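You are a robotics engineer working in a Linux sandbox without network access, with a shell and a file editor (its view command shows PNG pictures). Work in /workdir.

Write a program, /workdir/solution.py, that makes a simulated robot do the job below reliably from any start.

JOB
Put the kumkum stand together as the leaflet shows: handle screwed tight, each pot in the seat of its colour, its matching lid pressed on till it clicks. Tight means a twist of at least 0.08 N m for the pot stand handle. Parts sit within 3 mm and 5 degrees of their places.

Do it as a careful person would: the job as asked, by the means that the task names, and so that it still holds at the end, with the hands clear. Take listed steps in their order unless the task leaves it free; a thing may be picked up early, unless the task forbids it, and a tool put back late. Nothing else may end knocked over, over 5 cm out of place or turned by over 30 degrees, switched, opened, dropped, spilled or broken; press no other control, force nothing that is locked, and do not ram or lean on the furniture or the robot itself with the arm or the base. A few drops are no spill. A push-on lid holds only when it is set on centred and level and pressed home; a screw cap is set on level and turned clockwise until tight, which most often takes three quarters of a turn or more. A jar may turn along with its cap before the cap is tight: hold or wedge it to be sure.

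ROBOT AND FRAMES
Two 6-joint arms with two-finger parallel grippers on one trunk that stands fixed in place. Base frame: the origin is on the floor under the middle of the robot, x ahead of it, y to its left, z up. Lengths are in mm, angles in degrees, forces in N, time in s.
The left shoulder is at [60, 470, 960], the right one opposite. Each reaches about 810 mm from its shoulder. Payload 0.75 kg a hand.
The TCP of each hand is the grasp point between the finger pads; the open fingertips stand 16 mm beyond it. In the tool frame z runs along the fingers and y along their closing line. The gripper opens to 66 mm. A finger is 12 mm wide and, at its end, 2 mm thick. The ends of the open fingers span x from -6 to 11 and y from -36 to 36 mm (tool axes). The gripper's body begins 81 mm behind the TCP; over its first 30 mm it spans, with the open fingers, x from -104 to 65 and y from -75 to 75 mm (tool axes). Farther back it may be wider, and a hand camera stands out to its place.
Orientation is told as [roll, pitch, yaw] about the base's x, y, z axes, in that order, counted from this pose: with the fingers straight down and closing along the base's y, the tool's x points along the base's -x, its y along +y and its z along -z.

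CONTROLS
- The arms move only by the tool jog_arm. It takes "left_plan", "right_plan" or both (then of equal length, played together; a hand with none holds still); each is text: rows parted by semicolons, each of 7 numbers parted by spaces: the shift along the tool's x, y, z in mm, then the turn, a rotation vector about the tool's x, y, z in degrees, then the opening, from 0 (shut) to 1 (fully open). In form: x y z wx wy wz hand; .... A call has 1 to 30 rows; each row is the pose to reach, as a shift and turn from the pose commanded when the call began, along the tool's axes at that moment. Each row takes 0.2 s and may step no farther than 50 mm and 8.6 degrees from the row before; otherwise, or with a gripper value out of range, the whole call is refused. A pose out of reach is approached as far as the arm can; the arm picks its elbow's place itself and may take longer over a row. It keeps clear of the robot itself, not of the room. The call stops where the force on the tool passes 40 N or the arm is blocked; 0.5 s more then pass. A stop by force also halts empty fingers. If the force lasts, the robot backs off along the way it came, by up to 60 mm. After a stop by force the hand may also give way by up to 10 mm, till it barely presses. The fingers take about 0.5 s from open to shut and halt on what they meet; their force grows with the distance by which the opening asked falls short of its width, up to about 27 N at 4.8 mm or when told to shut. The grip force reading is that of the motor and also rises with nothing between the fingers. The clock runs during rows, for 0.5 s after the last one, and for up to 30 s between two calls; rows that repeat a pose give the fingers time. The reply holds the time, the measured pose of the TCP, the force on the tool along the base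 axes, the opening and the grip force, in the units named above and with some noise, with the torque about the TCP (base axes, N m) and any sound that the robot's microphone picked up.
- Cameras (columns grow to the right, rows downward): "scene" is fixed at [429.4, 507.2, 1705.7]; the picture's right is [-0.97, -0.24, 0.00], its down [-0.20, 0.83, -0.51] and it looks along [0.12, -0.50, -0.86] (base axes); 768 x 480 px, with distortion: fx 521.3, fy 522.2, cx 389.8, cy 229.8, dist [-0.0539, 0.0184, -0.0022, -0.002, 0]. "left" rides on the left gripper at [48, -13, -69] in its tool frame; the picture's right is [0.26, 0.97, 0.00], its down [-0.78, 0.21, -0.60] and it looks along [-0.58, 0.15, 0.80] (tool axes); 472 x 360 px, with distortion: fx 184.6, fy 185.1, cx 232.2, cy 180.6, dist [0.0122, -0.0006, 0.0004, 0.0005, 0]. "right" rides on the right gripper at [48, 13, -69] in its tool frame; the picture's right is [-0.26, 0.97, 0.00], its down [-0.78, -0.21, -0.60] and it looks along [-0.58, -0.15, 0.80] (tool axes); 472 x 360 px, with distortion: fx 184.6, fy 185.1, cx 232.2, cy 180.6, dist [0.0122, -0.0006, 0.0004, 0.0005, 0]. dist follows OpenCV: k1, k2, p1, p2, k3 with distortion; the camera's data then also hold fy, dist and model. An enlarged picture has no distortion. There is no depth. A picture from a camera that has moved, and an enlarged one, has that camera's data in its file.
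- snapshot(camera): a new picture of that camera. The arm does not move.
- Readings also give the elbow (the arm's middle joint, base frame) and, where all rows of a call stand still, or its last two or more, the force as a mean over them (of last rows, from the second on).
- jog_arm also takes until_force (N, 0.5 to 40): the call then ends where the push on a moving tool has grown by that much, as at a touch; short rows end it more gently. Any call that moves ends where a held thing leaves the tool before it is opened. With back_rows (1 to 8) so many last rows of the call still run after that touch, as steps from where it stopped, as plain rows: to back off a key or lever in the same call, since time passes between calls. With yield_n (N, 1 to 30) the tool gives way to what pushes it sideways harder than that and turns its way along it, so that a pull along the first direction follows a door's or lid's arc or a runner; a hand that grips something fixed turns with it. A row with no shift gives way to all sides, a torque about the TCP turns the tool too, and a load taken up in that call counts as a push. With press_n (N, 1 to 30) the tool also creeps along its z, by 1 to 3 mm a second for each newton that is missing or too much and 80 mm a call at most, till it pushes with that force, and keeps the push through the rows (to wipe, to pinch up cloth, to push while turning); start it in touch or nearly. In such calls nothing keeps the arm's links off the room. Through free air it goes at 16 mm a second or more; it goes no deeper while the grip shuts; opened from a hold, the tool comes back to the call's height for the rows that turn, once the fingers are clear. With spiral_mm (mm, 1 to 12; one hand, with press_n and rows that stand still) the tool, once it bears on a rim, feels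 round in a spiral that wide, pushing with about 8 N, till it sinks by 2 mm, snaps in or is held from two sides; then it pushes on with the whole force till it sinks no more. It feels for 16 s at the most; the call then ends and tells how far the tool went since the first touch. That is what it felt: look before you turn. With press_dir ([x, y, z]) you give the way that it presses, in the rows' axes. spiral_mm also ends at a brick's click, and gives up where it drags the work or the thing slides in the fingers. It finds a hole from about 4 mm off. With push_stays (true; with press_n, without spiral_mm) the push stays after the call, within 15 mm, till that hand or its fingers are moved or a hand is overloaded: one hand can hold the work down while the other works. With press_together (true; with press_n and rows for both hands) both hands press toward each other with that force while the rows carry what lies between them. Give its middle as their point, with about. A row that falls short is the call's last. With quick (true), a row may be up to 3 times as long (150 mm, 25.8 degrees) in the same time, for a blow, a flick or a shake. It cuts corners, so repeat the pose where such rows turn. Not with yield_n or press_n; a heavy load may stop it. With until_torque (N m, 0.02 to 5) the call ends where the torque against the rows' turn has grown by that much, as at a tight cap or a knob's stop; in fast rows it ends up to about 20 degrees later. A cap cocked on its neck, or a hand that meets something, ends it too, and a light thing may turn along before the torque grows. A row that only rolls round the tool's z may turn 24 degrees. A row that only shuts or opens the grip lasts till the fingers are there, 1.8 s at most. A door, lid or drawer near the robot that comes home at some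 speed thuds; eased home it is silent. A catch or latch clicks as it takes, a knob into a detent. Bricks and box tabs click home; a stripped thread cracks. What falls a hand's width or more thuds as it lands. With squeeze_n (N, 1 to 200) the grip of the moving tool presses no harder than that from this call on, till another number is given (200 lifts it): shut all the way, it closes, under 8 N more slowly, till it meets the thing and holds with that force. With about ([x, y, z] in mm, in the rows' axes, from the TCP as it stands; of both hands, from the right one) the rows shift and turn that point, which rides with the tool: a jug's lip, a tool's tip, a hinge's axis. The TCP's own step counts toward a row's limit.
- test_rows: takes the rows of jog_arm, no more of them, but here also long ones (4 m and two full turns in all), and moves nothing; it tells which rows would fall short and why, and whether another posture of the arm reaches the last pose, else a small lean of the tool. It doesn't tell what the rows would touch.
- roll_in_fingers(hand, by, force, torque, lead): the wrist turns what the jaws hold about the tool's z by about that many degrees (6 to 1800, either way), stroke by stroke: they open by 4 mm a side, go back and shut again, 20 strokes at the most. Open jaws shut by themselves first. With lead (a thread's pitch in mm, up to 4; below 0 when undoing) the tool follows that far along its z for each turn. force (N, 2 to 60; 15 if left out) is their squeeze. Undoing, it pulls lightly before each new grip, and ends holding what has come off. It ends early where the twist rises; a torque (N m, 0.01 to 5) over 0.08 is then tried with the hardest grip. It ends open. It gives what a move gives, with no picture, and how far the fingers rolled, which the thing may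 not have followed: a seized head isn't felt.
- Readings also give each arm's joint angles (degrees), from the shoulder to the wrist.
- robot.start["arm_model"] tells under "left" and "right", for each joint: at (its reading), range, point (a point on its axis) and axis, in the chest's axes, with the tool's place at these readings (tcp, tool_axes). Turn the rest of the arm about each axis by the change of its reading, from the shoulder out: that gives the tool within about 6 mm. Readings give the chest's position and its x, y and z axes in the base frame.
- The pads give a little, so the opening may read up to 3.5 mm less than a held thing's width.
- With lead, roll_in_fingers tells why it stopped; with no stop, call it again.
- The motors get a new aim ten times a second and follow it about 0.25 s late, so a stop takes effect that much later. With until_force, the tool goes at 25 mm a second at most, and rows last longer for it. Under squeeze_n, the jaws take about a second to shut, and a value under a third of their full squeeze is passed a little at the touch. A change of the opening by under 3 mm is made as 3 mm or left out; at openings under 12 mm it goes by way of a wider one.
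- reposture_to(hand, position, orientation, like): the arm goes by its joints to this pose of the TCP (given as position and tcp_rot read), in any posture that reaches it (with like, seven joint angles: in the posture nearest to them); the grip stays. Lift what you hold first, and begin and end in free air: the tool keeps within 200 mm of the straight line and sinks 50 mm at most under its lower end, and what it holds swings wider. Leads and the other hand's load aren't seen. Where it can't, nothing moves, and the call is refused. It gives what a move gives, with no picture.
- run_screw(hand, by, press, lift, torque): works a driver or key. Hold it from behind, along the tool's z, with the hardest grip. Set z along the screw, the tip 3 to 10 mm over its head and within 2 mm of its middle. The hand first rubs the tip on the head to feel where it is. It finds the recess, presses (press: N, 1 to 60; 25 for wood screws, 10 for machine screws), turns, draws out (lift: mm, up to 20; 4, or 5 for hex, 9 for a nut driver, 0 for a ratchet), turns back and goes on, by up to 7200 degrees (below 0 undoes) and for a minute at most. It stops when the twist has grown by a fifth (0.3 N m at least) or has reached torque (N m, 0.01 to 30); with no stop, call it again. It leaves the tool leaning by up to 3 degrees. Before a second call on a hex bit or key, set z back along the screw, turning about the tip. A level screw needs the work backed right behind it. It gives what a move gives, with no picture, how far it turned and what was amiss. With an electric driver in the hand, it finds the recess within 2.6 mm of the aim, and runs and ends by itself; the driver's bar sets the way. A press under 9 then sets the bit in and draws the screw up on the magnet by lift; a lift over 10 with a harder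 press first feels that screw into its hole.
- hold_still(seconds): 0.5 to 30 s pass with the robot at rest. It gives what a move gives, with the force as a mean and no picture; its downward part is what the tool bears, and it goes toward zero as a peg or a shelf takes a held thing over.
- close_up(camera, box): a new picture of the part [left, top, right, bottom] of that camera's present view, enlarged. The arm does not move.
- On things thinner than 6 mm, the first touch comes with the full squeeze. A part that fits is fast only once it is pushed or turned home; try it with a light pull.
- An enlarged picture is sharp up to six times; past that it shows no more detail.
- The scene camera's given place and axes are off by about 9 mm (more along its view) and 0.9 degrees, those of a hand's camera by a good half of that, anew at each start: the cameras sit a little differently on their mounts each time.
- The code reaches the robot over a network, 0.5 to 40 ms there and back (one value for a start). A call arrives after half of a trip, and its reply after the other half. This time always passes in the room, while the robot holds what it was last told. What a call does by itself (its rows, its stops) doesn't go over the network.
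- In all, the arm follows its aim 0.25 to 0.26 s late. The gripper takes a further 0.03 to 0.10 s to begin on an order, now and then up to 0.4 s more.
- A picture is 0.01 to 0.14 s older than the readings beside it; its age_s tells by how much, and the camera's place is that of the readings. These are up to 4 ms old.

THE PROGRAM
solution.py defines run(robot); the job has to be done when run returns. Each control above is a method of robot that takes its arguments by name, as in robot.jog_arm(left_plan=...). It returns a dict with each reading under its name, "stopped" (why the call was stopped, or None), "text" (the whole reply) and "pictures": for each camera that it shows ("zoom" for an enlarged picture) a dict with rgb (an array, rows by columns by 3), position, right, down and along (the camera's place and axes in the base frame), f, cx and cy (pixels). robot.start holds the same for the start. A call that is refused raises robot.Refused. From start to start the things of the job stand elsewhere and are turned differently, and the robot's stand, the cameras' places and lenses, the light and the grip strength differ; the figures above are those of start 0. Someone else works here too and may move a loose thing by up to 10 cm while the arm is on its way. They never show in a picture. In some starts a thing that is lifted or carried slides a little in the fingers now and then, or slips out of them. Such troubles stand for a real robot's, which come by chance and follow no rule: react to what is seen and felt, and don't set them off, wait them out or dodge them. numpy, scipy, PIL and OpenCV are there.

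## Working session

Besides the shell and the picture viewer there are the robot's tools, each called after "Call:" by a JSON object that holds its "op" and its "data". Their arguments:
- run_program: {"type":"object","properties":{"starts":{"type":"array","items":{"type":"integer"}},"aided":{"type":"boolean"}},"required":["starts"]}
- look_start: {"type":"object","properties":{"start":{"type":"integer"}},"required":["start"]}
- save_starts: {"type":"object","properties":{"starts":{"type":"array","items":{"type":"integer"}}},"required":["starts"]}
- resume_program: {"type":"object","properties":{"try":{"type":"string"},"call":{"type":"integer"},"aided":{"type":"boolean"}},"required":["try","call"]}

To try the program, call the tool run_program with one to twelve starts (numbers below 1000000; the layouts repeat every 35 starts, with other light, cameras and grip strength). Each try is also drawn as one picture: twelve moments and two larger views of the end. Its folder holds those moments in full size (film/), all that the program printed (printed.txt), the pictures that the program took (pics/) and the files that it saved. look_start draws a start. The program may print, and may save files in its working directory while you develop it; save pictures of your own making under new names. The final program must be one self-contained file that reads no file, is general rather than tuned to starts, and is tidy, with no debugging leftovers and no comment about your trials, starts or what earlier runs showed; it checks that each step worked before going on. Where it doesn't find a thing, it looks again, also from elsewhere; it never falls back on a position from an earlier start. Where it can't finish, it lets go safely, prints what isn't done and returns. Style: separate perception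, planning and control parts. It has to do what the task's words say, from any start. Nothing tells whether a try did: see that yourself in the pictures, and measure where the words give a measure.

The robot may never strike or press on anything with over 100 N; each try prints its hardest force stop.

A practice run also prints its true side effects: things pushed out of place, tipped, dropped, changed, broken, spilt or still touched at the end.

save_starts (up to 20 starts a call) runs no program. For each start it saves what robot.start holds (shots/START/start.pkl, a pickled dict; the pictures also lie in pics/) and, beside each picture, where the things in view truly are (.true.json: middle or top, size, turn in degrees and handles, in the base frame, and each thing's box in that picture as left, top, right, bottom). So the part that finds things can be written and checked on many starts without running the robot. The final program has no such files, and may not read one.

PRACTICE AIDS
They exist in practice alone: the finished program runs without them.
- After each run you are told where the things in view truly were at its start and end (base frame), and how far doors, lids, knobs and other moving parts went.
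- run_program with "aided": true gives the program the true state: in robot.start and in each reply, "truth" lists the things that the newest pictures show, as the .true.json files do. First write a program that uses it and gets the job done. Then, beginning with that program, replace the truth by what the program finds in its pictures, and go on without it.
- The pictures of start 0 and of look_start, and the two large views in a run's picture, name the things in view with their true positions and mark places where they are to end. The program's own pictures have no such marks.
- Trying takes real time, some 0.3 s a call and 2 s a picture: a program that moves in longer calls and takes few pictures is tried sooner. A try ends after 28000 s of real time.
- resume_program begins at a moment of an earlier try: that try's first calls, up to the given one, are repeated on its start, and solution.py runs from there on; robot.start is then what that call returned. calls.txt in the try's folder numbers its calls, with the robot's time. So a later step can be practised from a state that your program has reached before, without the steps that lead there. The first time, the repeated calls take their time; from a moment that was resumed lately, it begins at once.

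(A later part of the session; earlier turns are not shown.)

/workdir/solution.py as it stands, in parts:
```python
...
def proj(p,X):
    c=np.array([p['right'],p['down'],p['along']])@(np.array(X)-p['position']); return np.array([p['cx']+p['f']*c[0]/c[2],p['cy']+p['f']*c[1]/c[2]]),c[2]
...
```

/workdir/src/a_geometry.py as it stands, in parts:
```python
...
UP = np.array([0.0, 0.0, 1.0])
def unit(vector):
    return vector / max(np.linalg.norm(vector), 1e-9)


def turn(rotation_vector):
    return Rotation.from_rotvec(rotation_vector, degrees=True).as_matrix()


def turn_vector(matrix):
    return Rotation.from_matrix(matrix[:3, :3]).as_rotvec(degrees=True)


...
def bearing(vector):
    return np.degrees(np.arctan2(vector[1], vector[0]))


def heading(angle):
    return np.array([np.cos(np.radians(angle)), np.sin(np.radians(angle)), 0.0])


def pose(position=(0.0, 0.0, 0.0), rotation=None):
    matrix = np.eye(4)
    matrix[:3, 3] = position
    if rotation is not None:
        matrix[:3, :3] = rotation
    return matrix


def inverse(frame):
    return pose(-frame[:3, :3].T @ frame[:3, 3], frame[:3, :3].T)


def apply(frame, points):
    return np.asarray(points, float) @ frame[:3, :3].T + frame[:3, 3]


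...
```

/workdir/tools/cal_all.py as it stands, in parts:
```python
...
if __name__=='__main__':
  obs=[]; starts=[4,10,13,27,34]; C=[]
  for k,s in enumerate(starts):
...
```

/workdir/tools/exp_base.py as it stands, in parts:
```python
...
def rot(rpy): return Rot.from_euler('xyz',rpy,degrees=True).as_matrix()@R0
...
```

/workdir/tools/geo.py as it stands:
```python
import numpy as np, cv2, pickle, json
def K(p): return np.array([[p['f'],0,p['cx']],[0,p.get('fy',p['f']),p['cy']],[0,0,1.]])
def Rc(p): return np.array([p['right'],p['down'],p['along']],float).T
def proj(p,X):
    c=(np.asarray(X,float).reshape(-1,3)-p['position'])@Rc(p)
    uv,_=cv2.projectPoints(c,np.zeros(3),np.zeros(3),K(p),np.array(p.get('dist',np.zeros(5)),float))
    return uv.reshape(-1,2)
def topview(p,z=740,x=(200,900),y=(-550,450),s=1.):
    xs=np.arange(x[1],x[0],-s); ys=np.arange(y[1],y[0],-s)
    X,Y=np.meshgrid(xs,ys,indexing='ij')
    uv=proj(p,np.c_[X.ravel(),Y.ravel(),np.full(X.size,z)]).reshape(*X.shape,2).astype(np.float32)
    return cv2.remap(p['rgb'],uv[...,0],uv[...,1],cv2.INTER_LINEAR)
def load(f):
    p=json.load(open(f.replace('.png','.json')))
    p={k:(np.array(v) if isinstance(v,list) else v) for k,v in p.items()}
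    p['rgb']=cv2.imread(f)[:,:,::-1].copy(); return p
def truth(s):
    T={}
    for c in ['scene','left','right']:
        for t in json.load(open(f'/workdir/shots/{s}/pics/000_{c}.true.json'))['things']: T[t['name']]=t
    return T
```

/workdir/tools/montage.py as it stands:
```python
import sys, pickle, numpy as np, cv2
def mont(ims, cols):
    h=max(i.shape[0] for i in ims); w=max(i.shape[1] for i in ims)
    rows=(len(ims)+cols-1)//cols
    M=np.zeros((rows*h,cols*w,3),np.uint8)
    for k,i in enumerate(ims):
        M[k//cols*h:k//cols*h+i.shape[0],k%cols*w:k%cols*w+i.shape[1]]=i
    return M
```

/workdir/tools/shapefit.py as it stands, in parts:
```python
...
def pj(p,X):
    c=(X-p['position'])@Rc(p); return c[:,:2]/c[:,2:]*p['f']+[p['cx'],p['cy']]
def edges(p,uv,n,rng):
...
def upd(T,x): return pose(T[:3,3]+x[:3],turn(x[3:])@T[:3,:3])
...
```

View /workdir/view/a.png

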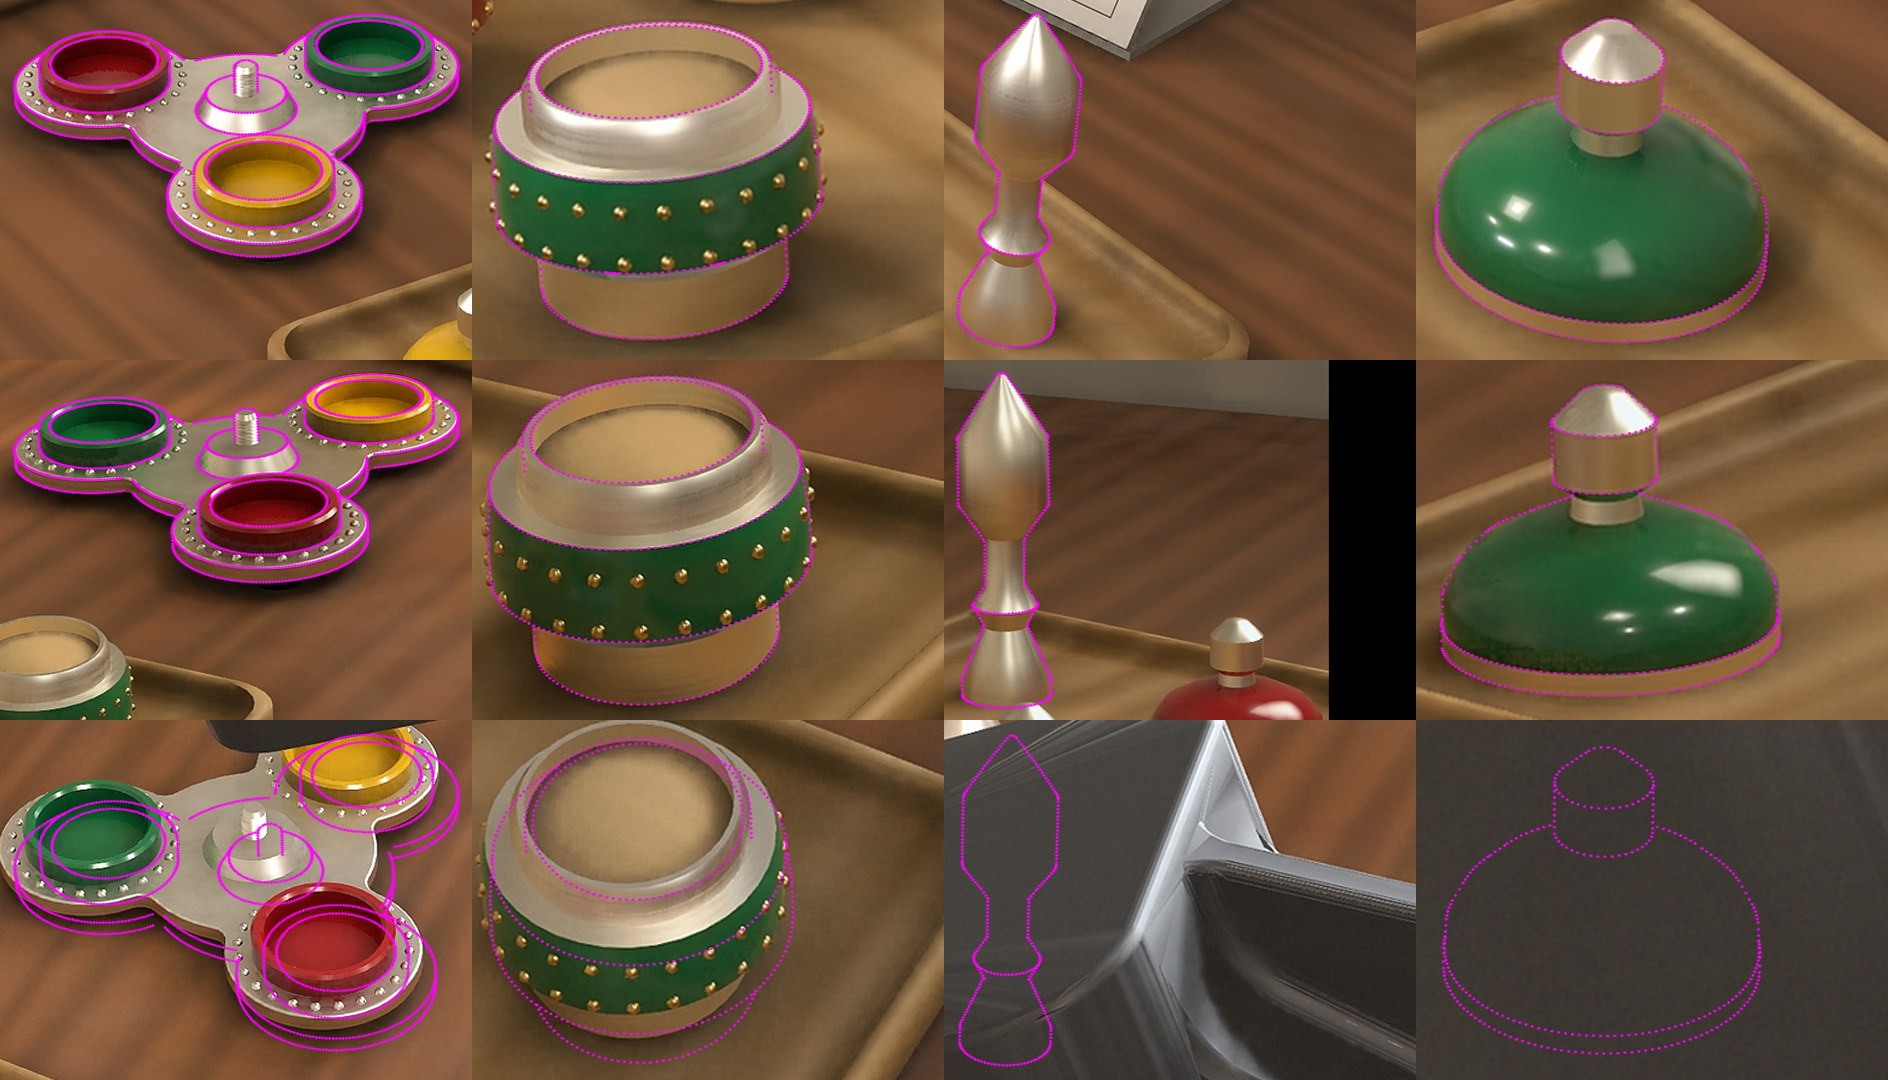

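```bash
cd /workdir/tools; sed -i 's/starts=\[4,10,13,27,34\]/starts=[4,10,13,34,34]/' cal_all.py; python3 cal_all.py | grep rf; python3 -c "
from shapefit import *
log=pickle.load(open('/workdir/runs/006_start4/log.pkl','rb'))
F=[l for l in log if l[0]=='fingers']
ims=[]
for l in F[1:]:
    im=cv2.resize(l[3]['rgb'][:,:,::-1],None,fx=2,fy=2,interpolation=cv2.INTER_CUBIC); im=(255*(im/255.)**.6).astype(np.uint8)[200:]
    ims.append(im); print(l[2]['right_grip_width'])
cv2.imwrite('/workdir/view/a.png',mont(ims,2))
l=F[0]; p=l[3]; from exp_base import rot
T=pose(l[2]['right_position'],rot(l[2]['right_tcp_rot'])); print(inverse(T)@pose(p['position'],Rc(p)))
for s in range(6):
  d=pickle.load(open(f'/workdir/shots/{s}/start.pkl','rb'))
  for h in ('left','right'):
    p=d['pictures'][h]; T=pose(d[h+'_position'],rot(d[h+'_tcp_rot'])); M=inverse(T)@pose(p['position'],Rc(p)); print(s,h,M[:3,3],turn_vector(M),p['f'],p['cx'],p['cy'],p['rgb'].shape)
"
```

```text
{'rf': 17.74, 'z1': 10.58, 'r1': 23.41, 'z2': 13.66, 'rb': 23.16, 'z3': 19.62, 'r5': 22.51, 'z5': 27.59, 'rn': 17.23, 'z6': 29.5, 'ri': 16.04, 'ph': 34.61, 'l0': 22.78, 'lz': 2.83, 'l1': 22.6, 'l2': 22.41, 'l3': 20.68, 'l4': 17.27, 'l5': 15.48, 'l6': 19.69, 'ln': 4.47, 'kz0': 22.91, 'kr': 7.0, 'kz1': 30.92, 'kt': 2.92, 'lh': 34.98, 'h0': 12.39, 'hz0': 4.6, 'h1': 5.65, 'hz1': 20.82, 'h2': 8.99, 'hz2': 26.18, 'h3': 5.49, 'hz3': 32.11, 'hz4': 45.53, 'h5': 8.07, 'hb': 12.49, 'hz5': 55.25, 'hz6': 74.23, 'h7': 7.13, 'hh': 92.12, 'R': 53.0, 'pz': 10.52, 'so': 22.29, 'sz': 18.41, 'si': 18.35, 'fz': 11.0, 'bz': 5.35, 'lr': 30.85, 'cr': 39.85, 'b0': 16.92, 'b1': 13.45, 'bh': 16.72, 'st': 3.9, 'sh': 27.7}
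46.1
25.1
13.0
0.0
[[ -0.26  -0.78  -0.58  46.78]
 [  0.97  -0.21  -0.15  12.17]
 [  0.    -0.6    0.8  -69.75]
 [  0.     0.     0.     1.  ]]
0 left [ 48.01 -12.7  -69.49] [-31.14 -23.97  72.45] 184.6 232.2 180.6 (360, 472, 3)
0 right [ 46.74  12.71 -69.91] [-25.69 -33.37 100.87] 184.6 232.2 180.6 (360, 472, 3)
1 left [ 47.56 -12.72 -69.45] [-31.17 -23.89  72.37] 184.6 232.2 180.6 (360, 472, 3)
1 right [ 48.33  13.12 -69.78] [-25.73 -33.24 100.79] 184.6 232.2 180.6 (360, 472, 3)
2 left [ 47.36 -12.79 -69.67] [-31.14 -23.87  72.44] 184.6 232.2 180.6 (360, 472, 3)
2 right [ 48.13  13.35 -70.05] [-25.72 -33.27 100.83] 184.6 232.2 180.6 (360, 472, 3)
3 left [ 47.98 -12.91 -69.86] [-31.17 -24.02  72.39] 184.6 232.2 180.6 (360, 472, 3)
3 right [ 46.56  13.05 -69.62] [-25.71 -33.38 100.78] 184.6 232.2 180.6 (360, 472, 3)
4 left [ 47.89 -12.59 -69.88] [-31.09 -23.91  72.42] 184.6 232.2 180.6 (360, 472, 3)
4 right [ 47.21  11.75 -69.93] [-25.67 -33.35 100.79] 184.6 232.2 180.6 (360, 472, 3)
5 left [ 47.86 -12.62 -69.54] [-31.23 -23.91  72.41] 184.6 232.2 180.6 (360, 472, 3)
5 right [ 48.26  12.14 -69.41] [-25.72 -33.28 100.82] 184.6 232.2 180.6 (360, 472, 3)
```

View /workdir/view/a.png

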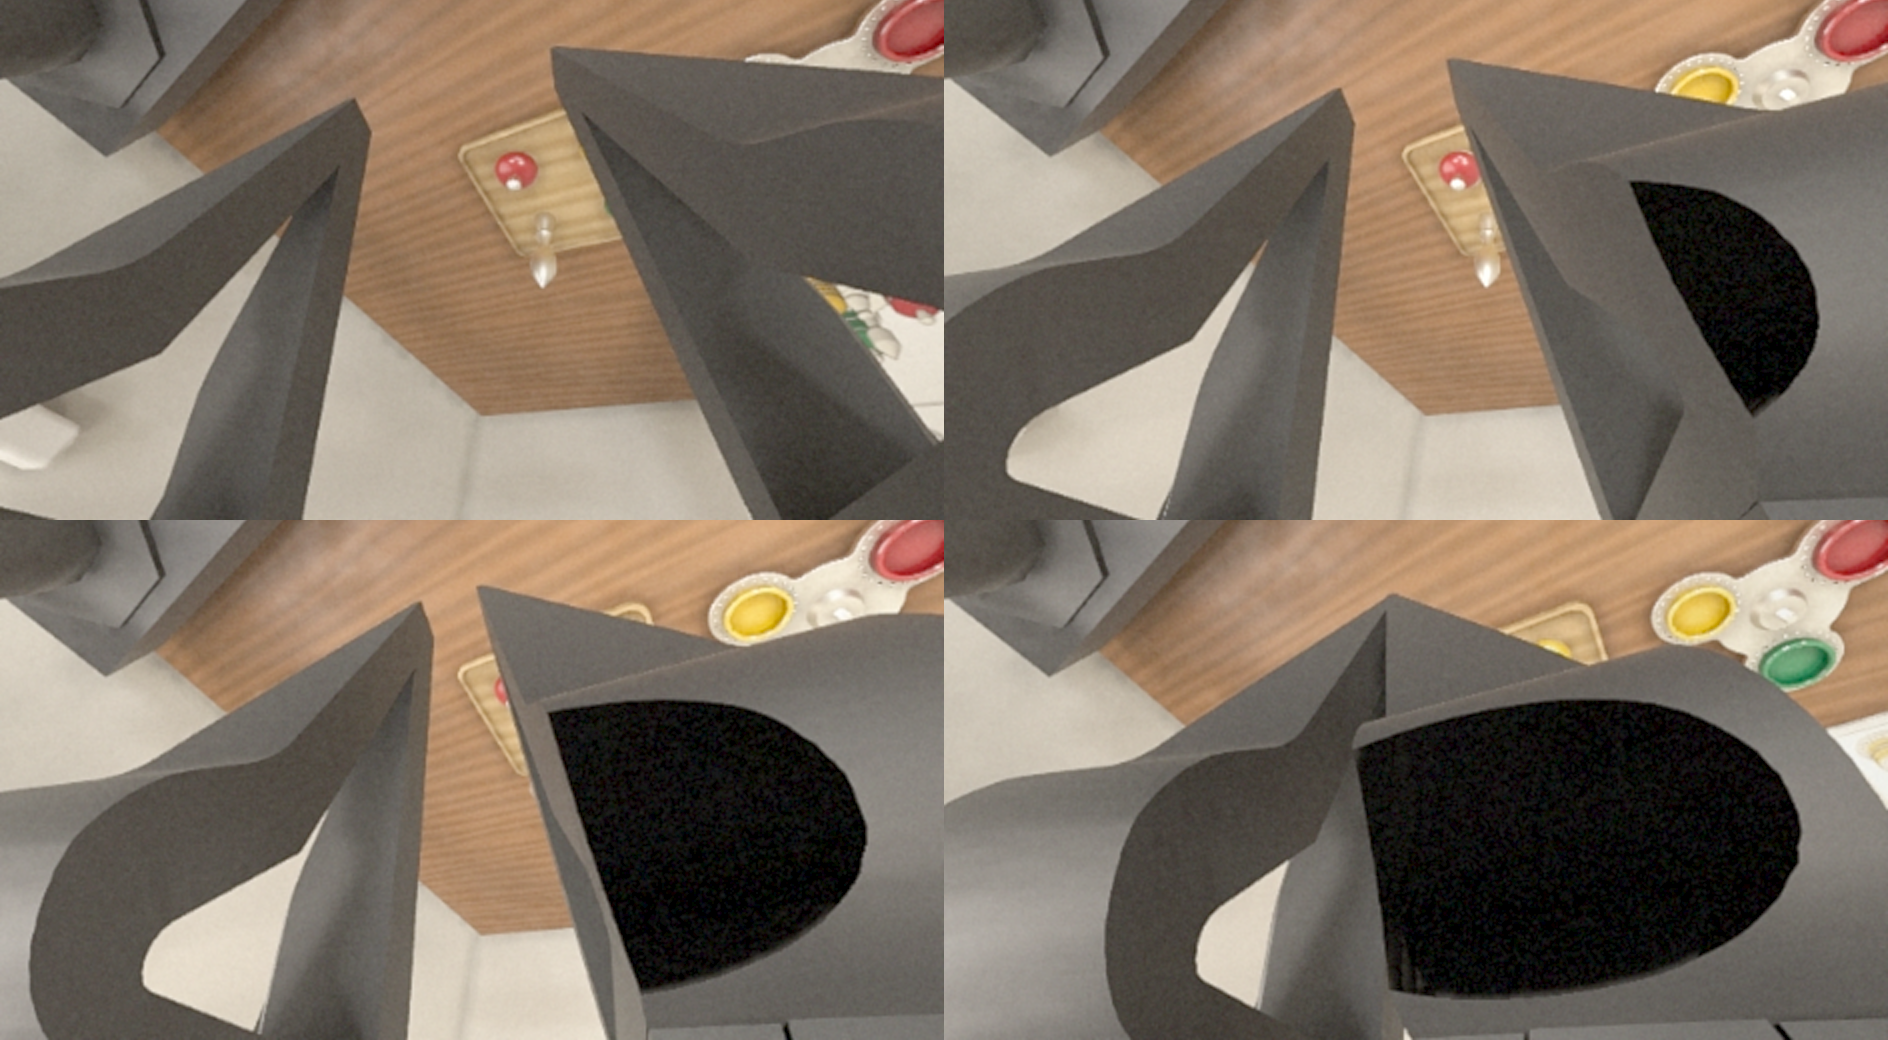

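```bash
cd /workdir/tools; cat > cal_finger.py <<'E'
from shapefit import *
from exp_base import rot
def undist(p):
    if 'dist' not in p: return dict(p)
    q=dict(p); Kn=np.array([[p['f'],0,p['cx']],[0,p['f'],p['cy']],[0,0,1]]); q['rgb']=cv2.undistort(p['rgb'],K(p),np.array(p['dist']),None,Kn); return q
def intool(p,d,h):
    q=undist(p); M=inverse(pose(d[h+'_position'],rot(d[h+'_tcp_rot'])))@pose(p['position'],Rc(p))
    q['position']=M[:3,3]; q['right'],q['down'],q['along']=M[:3,:3].T; q['w']=d[h+'_grip_width']; q['h']=h
    q['L']=cv2.GaussianBlur(np.log(q['rgb'].astype(np.float32)+25),(0,0),.8); q['dark']=np.zeros(q['rgb'].shape[:2],np.uint8); return q
par=dict(xa=6,xb=-6,xb2=-16,d0=1.5,xa2=17,d2=10,y0=0,yb2=0)
def lines(q,w):
    L=[]
    for s in (1,-1):
        y=w/2+q['y0']
        L+=[((q['xa'],s*y,16),(q['xb'],s*y,16),'tip',s),((q['xb'],s*y,16),(q['xb2'],s*(y+q['yb2']),-24),'back',s),((q['xa'],s*(y+q['d0']),16),(q['xa2'],s*(y+q['d2']),-14),'front',s)]
    return L
def pts(q,p):
    X=[];T=[]
    for a,b,n,s in lines(q,p['w']):
        near=s*p['position'][1]>0
        if n!='front' and (p['w']<5 or near and p['w']<35): continue
        if n=='front' and near and p['w']<20: t=np.linspace(.05,.6,14)
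        else: t=np.linspace(.1,.9,10) if n=='tip' else np.linspace(.05,.95,24)
        a=np.array(a);b=np.array(b); X.append(a+t[:,None]*(b-a)); T.append(np.tile(unit(b-a),(len(t),1)))
    return np.vstack(X),np.vstack(T)
def run(groups,par,free,M,sched,rotw=3):
    for rng in sched:
        H=np.zeros((len(free)+6*len(groups),)*2); g=np.zeros(len(H))
        for k,G in enumerate(groups):
            for p in G:
                X,T=pts(par,p); A=upd(np.eye(4),M[k]); uv=pj(p,apply(A,X)); t=pj(p,apply(A,X+T*.1))-uv; t/=np.linalg.norm(t,axis=1)[:,None]; n=t[:,::-1]*[1,-1]; sc=p['f']/90
                off,w=edges(p,uv,n,max(1.5,rng*sc)); tg=uv+n*off[:,None]
                res=lambda q,m:((pj(p,apply(upd(np.eye(4),m),pts(q,p)[0]))-tg)*n).sum(1)*w/sc
                r0=res(par,M[k]); J=np.zeros((len(r0),len(H)))
                for a,f in enumerate(free): J[:,a]=(res({**par,f:par[f]+.01},M[k])-r0)/.01
                for a in range(6): J[:,len(free)+6*k+a]=(res(par,M[k]+np.eye(6)[a]*.01)-r0)/.01
                W=1/(1+(r0/(rng*.3))**2); H+=J.T@(J*W[:,None]); g+=J.T@(W*r0)
        pw=np.tile([.003,.003,.003,rotw*.1,rotw*.1,rotw*.1],len(groups)); g[len(free):]+=pw*M.ravel()
        x=-np.linalg.solve(H+np.diag(np.r_[np.full(len(free),.05),pw]),g); par={**par,**{f:par[f]+v for f,v in zip(free,x)}}; M=M+x[len(free):].reshape(-1,6)
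    return par,M
def co(p,par):
    X,T=pts(par,p); G=np.array([(i,j,k) for i in range(-12,13) for j in range(-12,13) for k in range(-12,13,2)])
    L=cv2.GaussianBlur(p['L'],(0,0),1.5); gx=cv2.Sobel(L,-1,1,0)/8; gy=cv2.Sobel(L,-1,0,1)/8
    uv=pj(p,X); t=pj(p,X+T*.1)-uv; t/=np.linalg.norm(t,axis=1)[:,None]
    Q=pj(p,(X[None]+G[:,None]).reshape(-1,3)).reshape(len(G),-1,2).astype(np.float32)
    v=np.linalg.norm(cv2.remap(gx,Q[...,0],Q[...,1],1)*t[None,:,1:]-cv2.remap(gy,Q[...,0],Q[...,1],1)*t[None,:,:1],axis=2)
    return np.r_[G[(v/(v+.1)).mean(1).argmax()],0,0,0]
log=pickle.load(open('/workdir/runs/006_start4/log.pkl','rb'))
G0=[intool(l[i],l[2],'right') for l in log if l[0]=='fingers' for i in (3,4)]
groups=[G0]; M=np.array([co(G0[0],par)])
par,M=run(groups,par,list(par),M,[4,3,3,2,2,1.5,1,1,.7]); print(par,M)
for s in range(35):
    d=pickle.load(open(f'/workdir/shots/{s}/start.pkl','rb'))
    for h in ('left','right'): groups.append([intool(d['pictures'][h],d,h)]); M=np.r_[M,[co(groups[-1][0],par)]]
par,M=run(groups,par,[],M,[2,1.5,1]); par,M=run(groups,par,list(par),M,[1.5,1,1,.7,.7,.7,.7]); print({k:round(float(v),2) for k,v in par.items()}); print(M[0],M[10]); print('left',np.median(M[1::2],0),M[1::2].std(0),'right',np.median(M[2::2],0),M[2::2].std(0)); print(M[1:13])
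ims=[]
for k,p in [(0,G0[1]),(0,G0[5]),(0,G0[9])]+[(k,groups[k][0]) for k in (1,4,7)]:
    im=cv2.resize(p['rgb'][:,:,::-1],None,fx=1.3,fy=1.3)
    for u in (pj(p,apply(upd(np.eye(4),M[k]),pts(par,p)[0]))+.5)*1.3-.5: cv2.circle(im,(int(u[0]*8),int(u[1]*8)),8,(255,0,255),-1,cv2.LINE_AA,3)
    ims.append(im[60:400])
cv2.imwrite('/workdir/view/a.png',mont(ims,3))
E
python3 cal_finger.py
```

```text
{'xa': np.float64(6.042992430173892), 'xb': np.float64(-3.3573901893289344), 'xb2': np.float64(-17.86041352474399), 'd0': np.float64(-2.3639111970105393), 'xa2': np.float64(20.893031506038405), 'd2': np.float64(10.341412697427478), 'y0': np.float64(0.1694485987597209), 'yb2': np.float64(3.963837714140066)} [[ 8.04 -0.41 -6.27 -0.15  0.01 -0.13]]
{'xa': 6.96, 'xb': -2.39, 'xb2': -16.84, 'd0': -2.55, 'xa2': 20.78, 'd2': 8.21, 'y0': 0.1, 'yb2': 4.02}
[ 7.21 -0.42 -6.4  -0.22  0.34 -0.22] [ 7.63 -0.61 -6.8   0.06  0.12  0.28]
left [-0.05 -0.46 -0.46  0.09  0.03 -0.09] [3.7  2.91 4.42 0.24 0.21 0.3 ] right [ 0.37 -0.94 -0.01  0.09  0.04  0.02] [4.63 3.01 5.72 0.26 0.18 0.3 ]
[[-0.23 -5.33 -0.46  0.03  0.05  0.02]
 [ 1.03 -5.21  3.52 -0.21  0.12  0.56]
 [-1.32  2.13  5.73  0.12  0.12 -0.31]
 [ 0.95 -5.09  2.77  0.28  0.39 -0.22]
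 [ 1.16 -1.48 -0.04 -0.32  0.1  -0.4 ]
 [ 0.01 -5.34  1.47 -0.18 -0.19  0.23]
 [ 7.04 -2.31 -7.06  0.18 -0.05  0.16]
 [-4.84  4.73  1.73 -0.53 -0.05 -0.07]
 [-3.41  1.53  4.46  0.3  -0.04 -0.  ]
 [ 7.63 -0.61 -6.8   0.06  0.12  0.28]
 [ 2.48 -4.38 -4.75  0.09 -0.09 -0.14]
 [ 1.14 -4.71 -7.78 -0.1  -0.18 -0.39]]
```

View /workdir/view/a.png

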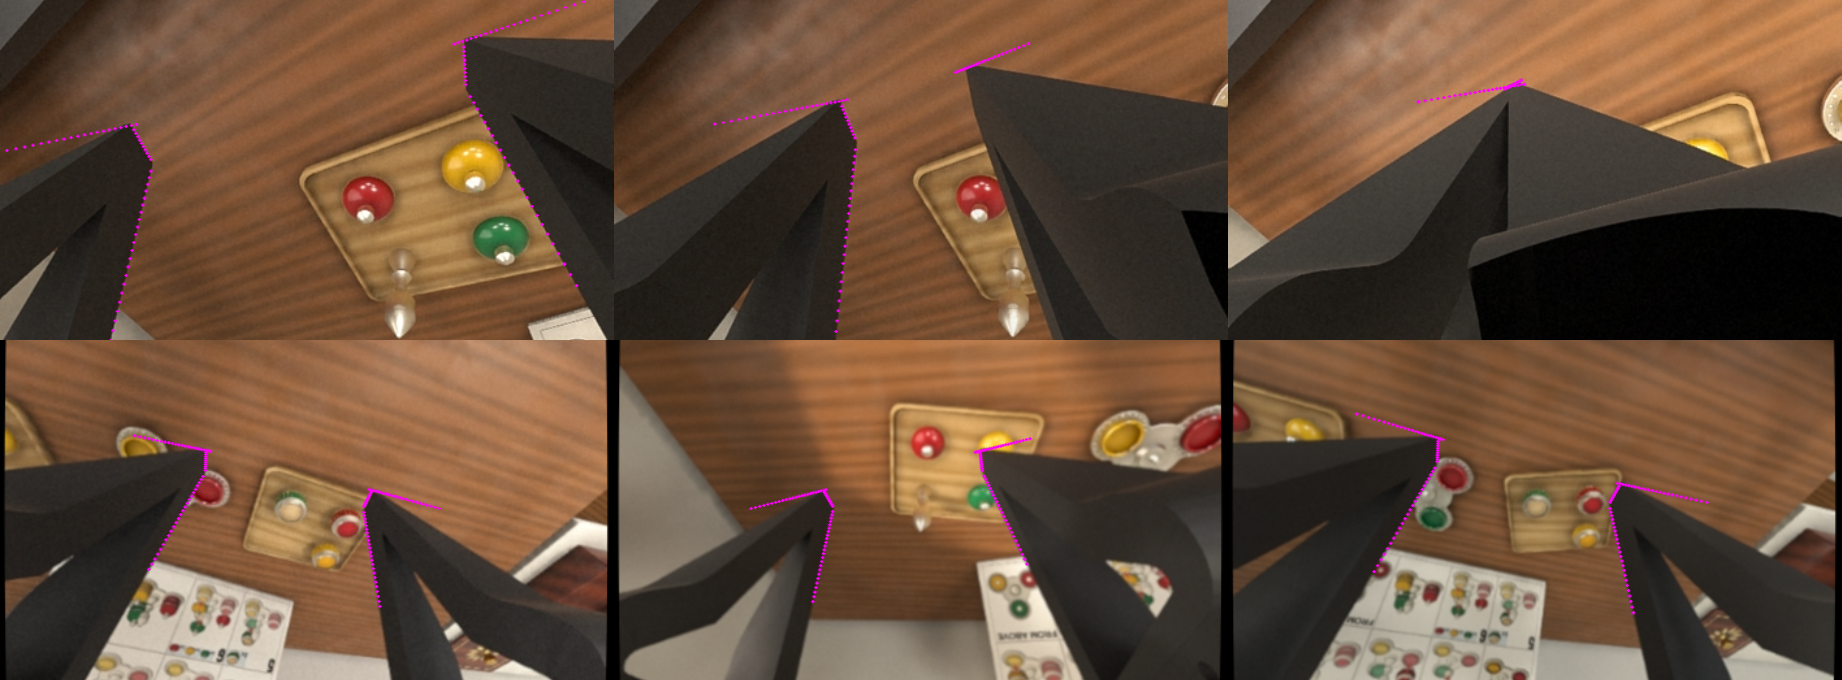

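```bash
cd /workdir/tools; sed -i 's/^par=dict(xa=6.*/par=dict(xa=7,xb=-2.4,xb2=-16.8,d0=1.,xa2=12,d2=16,y0=0.1,yb2=4)/' cal_finger.py; python3 cal_finger.py | head -5
```

```text
{'xa': np.float64(8.226451439217822), 'xb': np.float64(-2.0320281543437178), 'xb2': np.float64(-16.43352491888842), 'd0': np.float64(0.7085946415235614), 'xa2': np.float64(13.952482342563702), 'd2': np.float64(14.417758570056273), 'y0': np.float64(0.14681034563334194), 'yb2': np.float64(3.9142312509266017)} [[ 6.76 -0.39 -6.33 -0.16  0.01 -0.17]]
{'xa': 7.41, 'xb': -2.41, 'xb2': -16.59, 'd0': 1.93, 'xa2': 13.62, 'd2': 14.43, 'y0': 0.12, 'yb2': 3.87}
[ 7.18 -0.38 -6.35 -0.14  0.27 -0.12] [ 7.73 -0.76 -6.74 -0.17  0.4  -0.08]
left [-0.13 -0.48 -0.29  0.08  0.02  0.01] [3.71 2.92 4.33 0.24 0.23 0.23] right [ 0.42 -0.94  0.57  0.1   0.07 -0.01] [4.67 2.97 5.75 0.24 0.26 0.31]
[[-0.52 -5.24 -1.49 -0.11  0.47  0.27]
```

View /workdir/view/a.png

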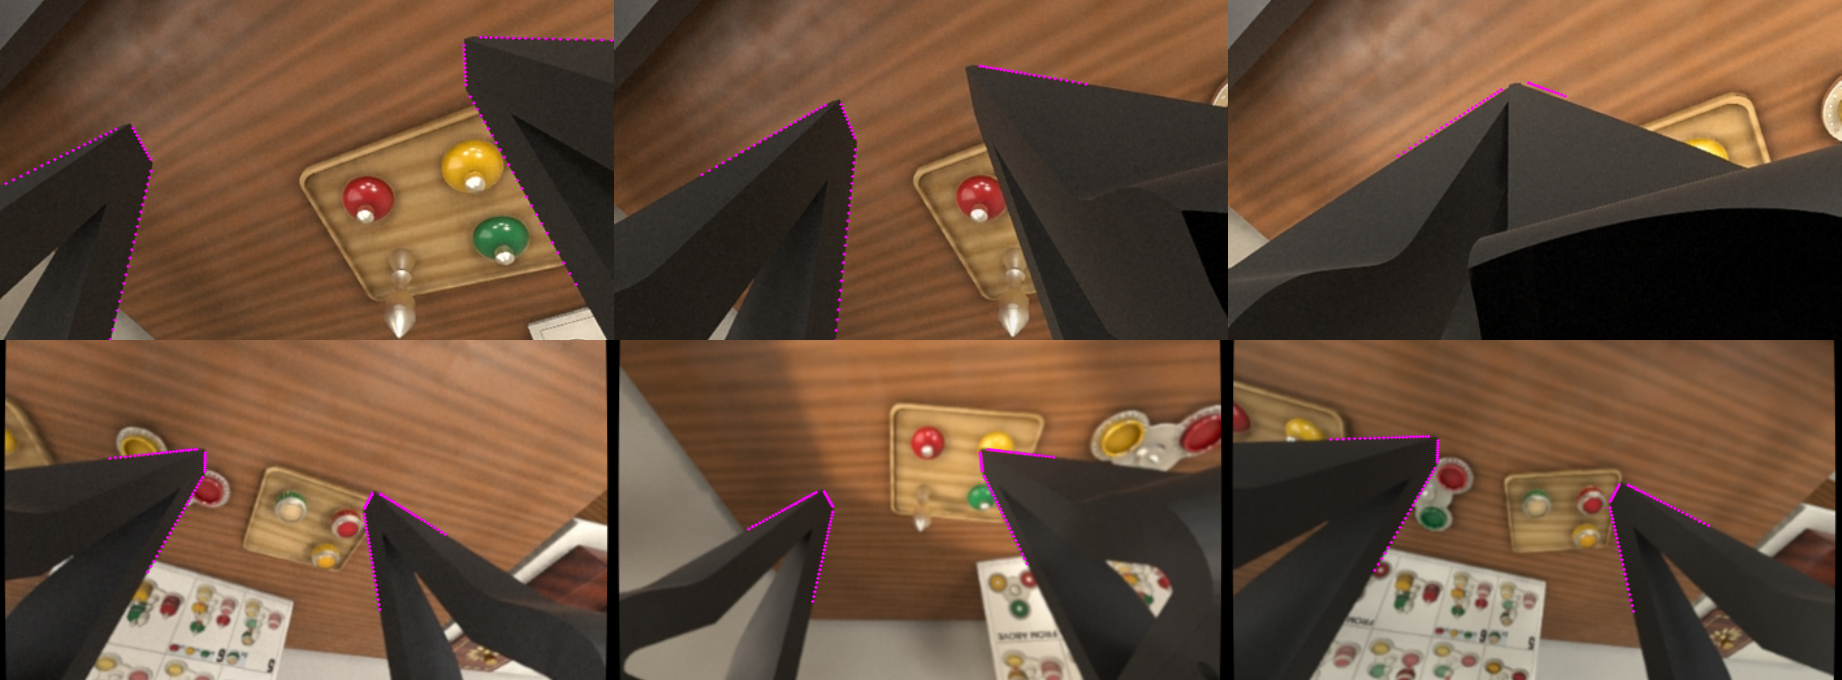

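```bash
cd /workdir/tools; python3 - <<'E'
from shapefit import *
from exp_base import rot
log=pickle.load(open('/workdir/runs/006_start4/log.pkl','rb'))
l=[l for l in log if l[0]=='fingers'][0]; p=dict(l[3]); M=inverse(upd(np.eye(4),np.array([7.18,-.38,-6.35,-.14,.27,-.12])))@inverse(pose(l[2]['right_position'],rot(l[2]['right_tcp_rot'])))@pose(p['position'],Rc(p))
p['position']=M[:3,3]; p['right'],p['down'],p['along']=M[:3,:3].T
for obs in ([(13,272,191),(0,206,202),(25.1,323,182)],[(13,440,147),(0,368,165)],[(13,143,216),(0,(1283-944)/2,213),(25.1,(1172-944)/2,220),(46.1,100,232)]):
    s=-1 if len(obs)==4 else 1
    r=least_squares(lambda x:np.concatenate([proj(p,[x[0],s*(w/2+x[1]),x[2]])[0]-[u,v] for w,u,v in obs]),[20,5,-40]); print(r.x,r.fun)
E
cd /workdir; cat > src/b_parts.py <<'E'


# ----------------------------------------------------------------------------------------
# Perception: the parts' shapes (origin in the middle of the underside, z up)
# ----------------------------------------------------------------------------------------

TABLE_Z = 740.0
TRAY_Z = 745.0
COLOURS = ("red", "yellow", "green")
SEAT_BEARING = {"green": 0.0, "red": 120.0, "yellow": 240.0}
SEAT_CIRCLE = 53.0
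SEAT_FLOOR = 11.0
SEAT_TOP = 18.4
BOSS_TOP = 16.7
STUD_TOP = 27.7
POT_TOP = 34.6
LID_ON_POT = 29.0


class Lathe:
    """A turned solid. The profile of (radius, height) runs from the axis below to the axis
    above; creases are the corners that show as a line, painted the stretches that are coloured
    and tinted those whose colour says nothing."""

    CELLS_PER_MM = 4

    def __init__(self, profile, creases=(), painted=(), tinted=(), colour=None, at=(0, 0, 0)):
        self.profile = np.array(profile, float)
        self.creases, self.painted, self.tinted = creases, painted, tinted
        self.colour = colour
        self.at = np.array(at, float)
        steps = np.diff(self.profile, axis=0)
        self.lengths = np.linalg.norm(steps, axis=1)
        self.slopes = steps / self.lengths[:, None]
        self.normals = self.slopes[:, ::-1] * [1, -1]
        self.radius = self.profile[:, 0].max()
        self.low, self.high = self.profile[:, 1].min(), self.profile[:, 1].max()
        self.section = self._section()

    def _section(self):
        """The solid's cross-section as a raster, shrunk a little."""
        corners = np.round((self.profile - [0, self.low]) * self.CELLS_PER_MM).astype(np.int32) + [0, 2]
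        raster = np.zeros((corners[:, 1].max() + 3, corners[:, 0].max() + 3), np.uint8)
        cv2.fillPoly(raster, [corners], 1)
        return cv2.erode(raster, np.ones((3, 3), np.uint8)) > 0

    def contains(self, points):
        local = points - self.at
        column = np.round(np.hypot(local[..., 0], local[..., 1]) * self.CELLS_PER_MM).astype(int)
        row = np.round((local[..., 2] - self.low) * self.CELLS_PER_MM).astype(int) + 2
        rows, columns = self.section.shape
        return self.section[np.clip(row, 0, rows - 1), np.minimum(column, columns - 1)]

    def hides(self, points, eye):
        """Which points have this solid between themselves and the eye."""
        rays = eye - points
        rays /= np.linalg.norm(rays, axis=1)[:, None]
        offsets = self.at + UP * (self.low + self.high) / 2 - points
        nearest = np.sum(offsets * rays, axis=1)
        reach = np.hypot(self.radius, (self.high - self.low) / 2)
        half_chord = np.sqrt(np.maximum(reach ** 2 - np.sum(offsets ** 2, axis=1) + nearest ** 2, 0))
        begin, end = np.maximum(nearest - half_chord, 0.6), nearest + half_chord
        near = end > begin
        along = begin[near, None] + (end - begin)[near, None] * np.linspace(0, 1, int(2 * reach))
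        hidden = np.zeros(len(points), bool)
        hidden[near] = self.contains(points[near, None] + along[..., None] * rays[near, None]).any(axis=1)
        return hidden

    def outline(self, eye, spacing):
        """Points and tangents of the creases and the silhouette, as seen from the eye."""
        local = eye - self.at
        distance, side = max(np.hypot(local[0], local[1]), 1e-6), np.arctan2(local[1], local[0])
        rows = []
        for i in range(1, len(self.profile) - 1):
            radius, height = self.profile[i]
            angles = np.linspace(0, 2 * np.pi, max(6, int(2 * np.pi * radius / spacing)), endpoint=False)
            below, above = (n[0] * (distance * np.cos(angles - side) - radius) + n[1] * (local[2] - height) > 0
                            for n in self.normals[i - 1:i + 1])
            convex = self.normals[i - 1] @ self.slopes[i] < 0
            shown = ((below ^ above) & convex) | (below & above & (i in self.creases))
            rows += [(radius, height, angle, 0, 1, 0) for angle in angles[shown]]
        for start, slope, normal, length in zip(self.profile, self.slopes, self.normals, self.lengths):
            count = round(length / spacing) if normal[0] > 1e-3 else 0
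            for k in range(count):
                radius, height = start + slope * length * (k + 0.5) / count
                cosine = (radius - normal[1] * (local[2] - height) / normal[0]) / distance
                if abs(cosine) < 1:
                    rows += [(radius, height, side + way * np.arccos(cosine), slope[0], 0, slope[1])
                             for way in (1, -1)]
        radius, height, angle, outward, around, upward = np.array(rows).reshape(-1, 6).T
        cos, sin = np.cos(angle), np.sin(angle)
        return (np.c_[radius * cos, radius * sin, height] + self.at,
                np.c_[outward * cos - around * sin, outward * sin + around * cos, upward])

    def skin(self, eye, spacing):
        """Points of the surface that faces the eye, and each one's colour (-1 for bare metal)."""
        rows = []
        for i, (start, slope, normal, length) in enumerate(zip(self.profile, self.slopes, self.normals, self.lengths)):
            colour = COLOURS.index(self.colour) if i in self.painted else -1
            count = 0 if i in self.tinted else round(length / spacing)
            for k in range(count):
                radius, height = start + slope * length * (k + 0.5) / count
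                for angle in np.linspace(0, 2 * np.pi, max(1, int(2 * np.pi * radius / spacing)), endpoint=False):
                    rows.append((radius, height, angle + k, normal[0], normal[1], colour))
        radius, height, angle, outward, upward, colour = np.array(rows).reshape(-1, 6).T
        points = np.c_[radius * np.cos(angle), radius * np.sin(angle), height] + self.at
        rays = (eye - points) / np.linalg.norm(eye - points, axis=1)[:, None]
        facing = np.sum(rays * np.c_[outward * np.cos(angle), outward * np.sin(angle), upward], axis=1) > 0.3
        return points[facing], colour[facing].astype(int)


class Shape:
    """Solids that move as one; the plates among them are fused into one flat piece."""

    def __init__(self, solids, plates=()):
        self.plates = list(plates)
        self.solids = list(solids) + self.plates
        self.is_round = not plates
        self.radius = max(np.hypot(*s.at[:2]) + s.radius for s in self.solids)
        self.height = max(s.at[2] + s.high for s in self.solids)

    def hides(self, points, eye):
        hidden = np.zeros(len(points), bool)
        for solid in self.solids:
            hidden[~hidden] = solid.hides(points[~hidden], eye)
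        return hidden

    def outline(self, eye, spacing):
        pieces = []
        for solid in self.solids:
            points, tangents = solid.outline(eye, spacing)
            free = np.ones(len(points), bool)
            for other in self.plates if solid in self.plates else ():
                if other is not solid:
                    free &= np.hypot(*(points - other.at)[:, :2].T) > other.radius + 2
            pieces.append((points[free], tangents[free]))
        return self._in_sight(pieces, eye)

    def skin(self, eye, spacing):
        return self._in_sight([solid.skin(eye, spacing) for solid in self.solids], eye)

    def _in_sight(self, pieces, eye):
        points, extras = (np.concatenate(column) for column in zip(*pieces))
        seen = ~self.hides(points, eye)
        return points[seen], extras[seen]


def seat_middle(colour):
    return heading(SEAT_BEARING[colour]) * SEAT_CIRCLE


def place_of(kind, colour=None):
    """Where a part belongs, in the stand's frame."""
    if kind == "handle":
        return UP * BOSS_TOP
    return seat_middle(colour) + UP * (SEAT_FLOOR + (LID_ON_POT if kind == "lid" else 0.0))


def part_solid(kind, colour=None, at=(0, 0, 0)):
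    if kind == "handle":
        return Lathe([(0, 0), (12.4, 0), (12.4, 4.6), (5.7, 20.8), (9, 26.2), (5.5, 32.1), (5.5, 45.5),
                      (12.5, 55.2), (12.5, 74.2), (1, 92.1), (0, 92.1)], creases=(4,), at=at)
    if kind == "pot":
        powder = (11,) if colour != "green" else ()
        return Lathe([(0, 0), (16.9, 0), (17.7, 0.8), (17.7, 10.6), (23.35, 13.65), (23.25, 19.6), (22.5, 27.6),
                      (17.25, 29.5), (17.25, POT_TOP), (16.05, POT_TOP), (16.05, 31), (15, 31), (0, 31)],
                     creases=(4, 6, 9), painted=(4, 5) + powder, tinted=(7, 9), colour=colour, at=at)
    return Lathe([(0, 0), (22.8, 0), (22.75, 2.85), (22.4, 7), (20.7, 10.5), (17.3, 14), (14, 15.7), (4.5, 19.8),
                  (4.5, 22.4), (7, 22.9), (7, 30.9), (2.9, 35), (0, 35)],
                 creases=(2, 10), painted=(2, 3, 4, 5, 6), tinted=(1, 7, 9), colour=colour, at=at)


def stand_shape(fitted=()):
    """The stand with the parts (kind, colour) that are on it."""
    def plate(radius, at):
        return Lathe([(0, 5.4), (radius, 5.4), (radius, 10), (radius - 0.5, 10.5), (0, 10.5)], creases=(2,), at=at)

    solids = [Lathe([(0, 10.5), (16.9, 10.5), (13.45, BOSS_TOP), (3.9, BOSS_TOP), (3.9, STUD_TOP - 1),
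                     (2.9, STUD_TOP), (0, STUD_TOP)], creases=(1, 2))]
    solids += [Lathe([(0, 10.5), (22.3, 10.5), (22.3, 17.7), (21.6, SEAT_TOP), (19.05, SEAT_TOP), (18.35, 17.7),
                      (18.35, SEAT_FLOOR), (0, SEAT_FLOOR)], creases=(5,), painted=(1, 3, 5, 6), colour=colour,
                     at=seat_middle(colour)) for colour in COLOURS]
    solids += [part_solid(kind, colour, place_of(kind, colour)) for kind, colour in fitted]
    return Shape(solids, [plate(39.85, (0, 0, 0))] + [plate(30.85, seat_middle(colour)) for colour in COLOURS])
E
cat > src/d_kinematics.py <<'E'


# ----------------------------------------------------------------------------------------
# Planning: the arm's kinematics
# ----------------------------------------------------------------------------------------

FINGERS_DOWN = np.diag([-1.0, 1.0, -1.0])
MOVING_JOINTS = [0, 1, 3, 4, 5, 6]


def tool_axes(yaw, tilt=0.0, tilt_toward=None):
    """The tool turned by yaw, its fingers leaning by tilt toward a bearing (its own, if none)."""
    toward = heading(yaw if tilt_toward is None else tilt_toward)
    return turn(np.cross(toward, UP) * tilt) @ turn(UP * yaw) @ FINGERS_DOWN


def read_tool(reply, side):
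    axes = Rotation.from_euler("xyz", reply[side + "_tcp_rot"], degrees=True).as_matrix()
    return pose(reply[side + "_position"], axes @ FINGERS_DOWN)


class Chain:
    """Forward and inverse kinematics of one arm, in the base frame."""

    def __init__(self, start, side):
        model = start["arm_model"][side]
        chest = pose(start["chest position"], np.array(start["chest axes"]).T)
        self.home = np.array(model["at"])[MOVING_JOINTS]
        self.limits = np.array(model["range"])[MOVING_JOINTS]
        self.points = apply(chest, np.array(model["point"])[MOVING_JOINTS])
        self.axes = np.array([unit(chest[:3, :3] @ model["axis"][i]) for i in MOVING_JOINTS])
        axes = Rotation.from_matrix(np.array(model["tool_axes"]).T).as_matrix()
        self.home_tool = chest @ pose(model["tcp"], axes)
        self.shoulder = self.points[1]

    def forward(self, joints):
        """The tool's pose, and its motion (mm, degrees) for one degree of each joint."""
        frame, points, axes = np.eye(4), np.zeros((6, 3)), np.zeros((6, 3))
        turns = turn(self.axes * (joints - self.home)[:, None])
        for i in range(6):
            points[i], axes[i] = apply(frame, self.points[i]), frame[:3, :3] @ self.axes[i]
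            frame = frame @ pose(self.points[i] - turns[i] @ self.points[i], turns[i])
        tool = frame @ self.home_tool
        return tool, np.vstack([np.radians(np.cross(axes, tool[:3, 3] - points)).T, axes.T])

    def tool(self, joints):
        return self.forward(joints)[0]

    def solve(self, goal, joints):
        """Joint angles for the goal, near the given ones; None if there are none."""
        joints = np.array(joints, float)
        weights = np.array([1, 1, 1, 4, 4, 4.0])
        for _ in range(60):
            tool, jacobian = self.forward(joints)
            error = pose_error(tool, goal) * weights
            if np.linalg.norm(error) < 0.01:
                return joints
            jacobian = jacobian * weights[:, None]
            step = np.linalg.solve(jacobian.T @ jacobian + 0.02 * np.eye(6), jacobian.T @ error)
            joints += step * min(1.0, 20.0 / np.abs(step).max())
        return None
E
cat >> src/a_geometry.py <<'E'


def pose_error(frame, goal):
    """The shift and the turn that take a frame to its goal."""
    return np.r_[goal[:3, 3] - frame[:3, 3], turn_vector(goal[:3, :3] @ frame[:3, :3].T)]


def nudged(frame, change):
    return pose(frame[:3, 3] + change[:3], turn(change[3:]) @ frame[:3, :3])
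E
cat src/a_geometry.py src/b_parts.py src/d_kinematics.py > solution.py; cat >> solution.py <<'E'
import pickle
np.set_printoptions(suppress=True,precision=2,linewidth=200)
class A:
    def __init__(s,robot,side):
        s.r=robot; s.side=side; s.ch=Chain(robot.start,side); s.d=robot.start; s.q=s.ch.home.copy()
        T=read_tool(s.d,side); s.qc=s.ch.solve(pose(T[:3,3],FINGERS_DOWN),s.q); s.log=[]
    def goq(s,qc,hold=0,n=None):
        C=s.ch.tool(s.qc); e=pose_error(C,s.ch.tool(qc))
        n=n or int(max(1,np.ceil(np.linalg.norm(e[:3])/25),np.ceil(np.abs(qc-s.qc).max()/5)))
        rows=[]
        for k in list(range(1,n+1))+[n]*hold:
            D=inverse(C)@s.ch.tool(s.qc+(qc-s.qc)*k/n); rows.append(' '.join(f'{x:.3f}' for x in np.r_[D[:3,3],turn_vector(D),1]))
        d=s.r.jog_arm(**{s.side+'_plan':';'.join(rows)}); s.qc=qc; s.rec(d)
    def rec(s,d):
        s.d=d; s.q=s.ch.solve(read_tool(d,s.side),np.array(d[s.side+'_joint angles'])[MOVING_JOINTS])
        s.log.append((s.qc.copy(),s.q,{k:v for k,v in d.items() if k not in('pictures','truth')}))
        if d['stopped']: print(d['stopped'])
    def ok(s,q): return q is not None and (q>s.ch.limits[:,0]+8).all() and (q<s.ch.limits[:,1]-8).all() and q[2]>35
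def run(robot):
    rng=np.random.default_rng(1); out={'start':{k:v for k,v in robot.start.items()}}
    arms=[A(robot,'left'),A(robot,'right')]
    print(robot.test_rows(left_plan='0 0 10 0 0 0 1')['text'])
    def park(a,y): a.goq(a.ch.solve(pose([330,y,980],FINGERS_DOWN),a.q))
    park(arms[0],330); park(arms[1],-330)
    for a,y in zip(arms,(330,-330)):
        shots=[]; d=robot.snapshot(camera='scene')
        truth={t['name']:t for t in d['truth']}; st=np.array(truth['three-seat pot stand']['centre'])
        n=0
        while n<24:
            az=bearing(st-a.ch.shoulder); tilt=rng.uniform(0,45); R=tool_axes(az+rng.uniform(-60,60),tilt,az+rng.uniform(-30,30))
            look=R@unit(np.array([-.15,0,1])); cam=st-look*rng.uniform(170,230); p=cam-R@[48,0,-69]
            q=a.ch.solve(pose(p,R),a.q)
            if not a.ok(q) or p[2]<850: continue
            a.goq(q); n+=1
            d=robot.close_up(camera=a.side,box=[70,0,402,253]); shots.append((len(a.log)-1,d['pictures']['zoom'],[t for t in d['truth'] if 'three' in t['name']]))
            if n%3==0:
                a.goq(q+rng.choice([-1,1],6)*2.5); a.goq(q)
                d=robot.close_up(camera=a.side,box=[70,0,402,253]); shots.append((len(a.log)-1,d['pictures']['zoom'],[t for t in d['truth'] if 'three' in t['name']]))
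        park(a,y/3)
        q0=a.ch.solve(pose([300,0,860],tool_axes(-60*np.sign(y))),a.q); a.goq(q0); n0=len(a.log)
        for k in range(50):
            a.goq(q0+rng.uniform(-1,1,6)*[.6,1.6,1.6,1,1,1],hold=2*(k%2))
        out[a.side]=(a.log,shots,n0)
        park(a,y)
    pickle.dump(out,open('log.pkl','wb'))
E
```

```text
[ 26.45   6.49 -47.98] [-5.6   0.82  3.29  1.09  2.34 -1.75]
[ 26.35  23.79 -46.54] [ 0.32  1.6  -0.35 -1.71]
[  8.17  14.89 -27.98] [ 0.75  1.8  -4.58  0.62 10.72  1.57 -6.93 -4.16]
```

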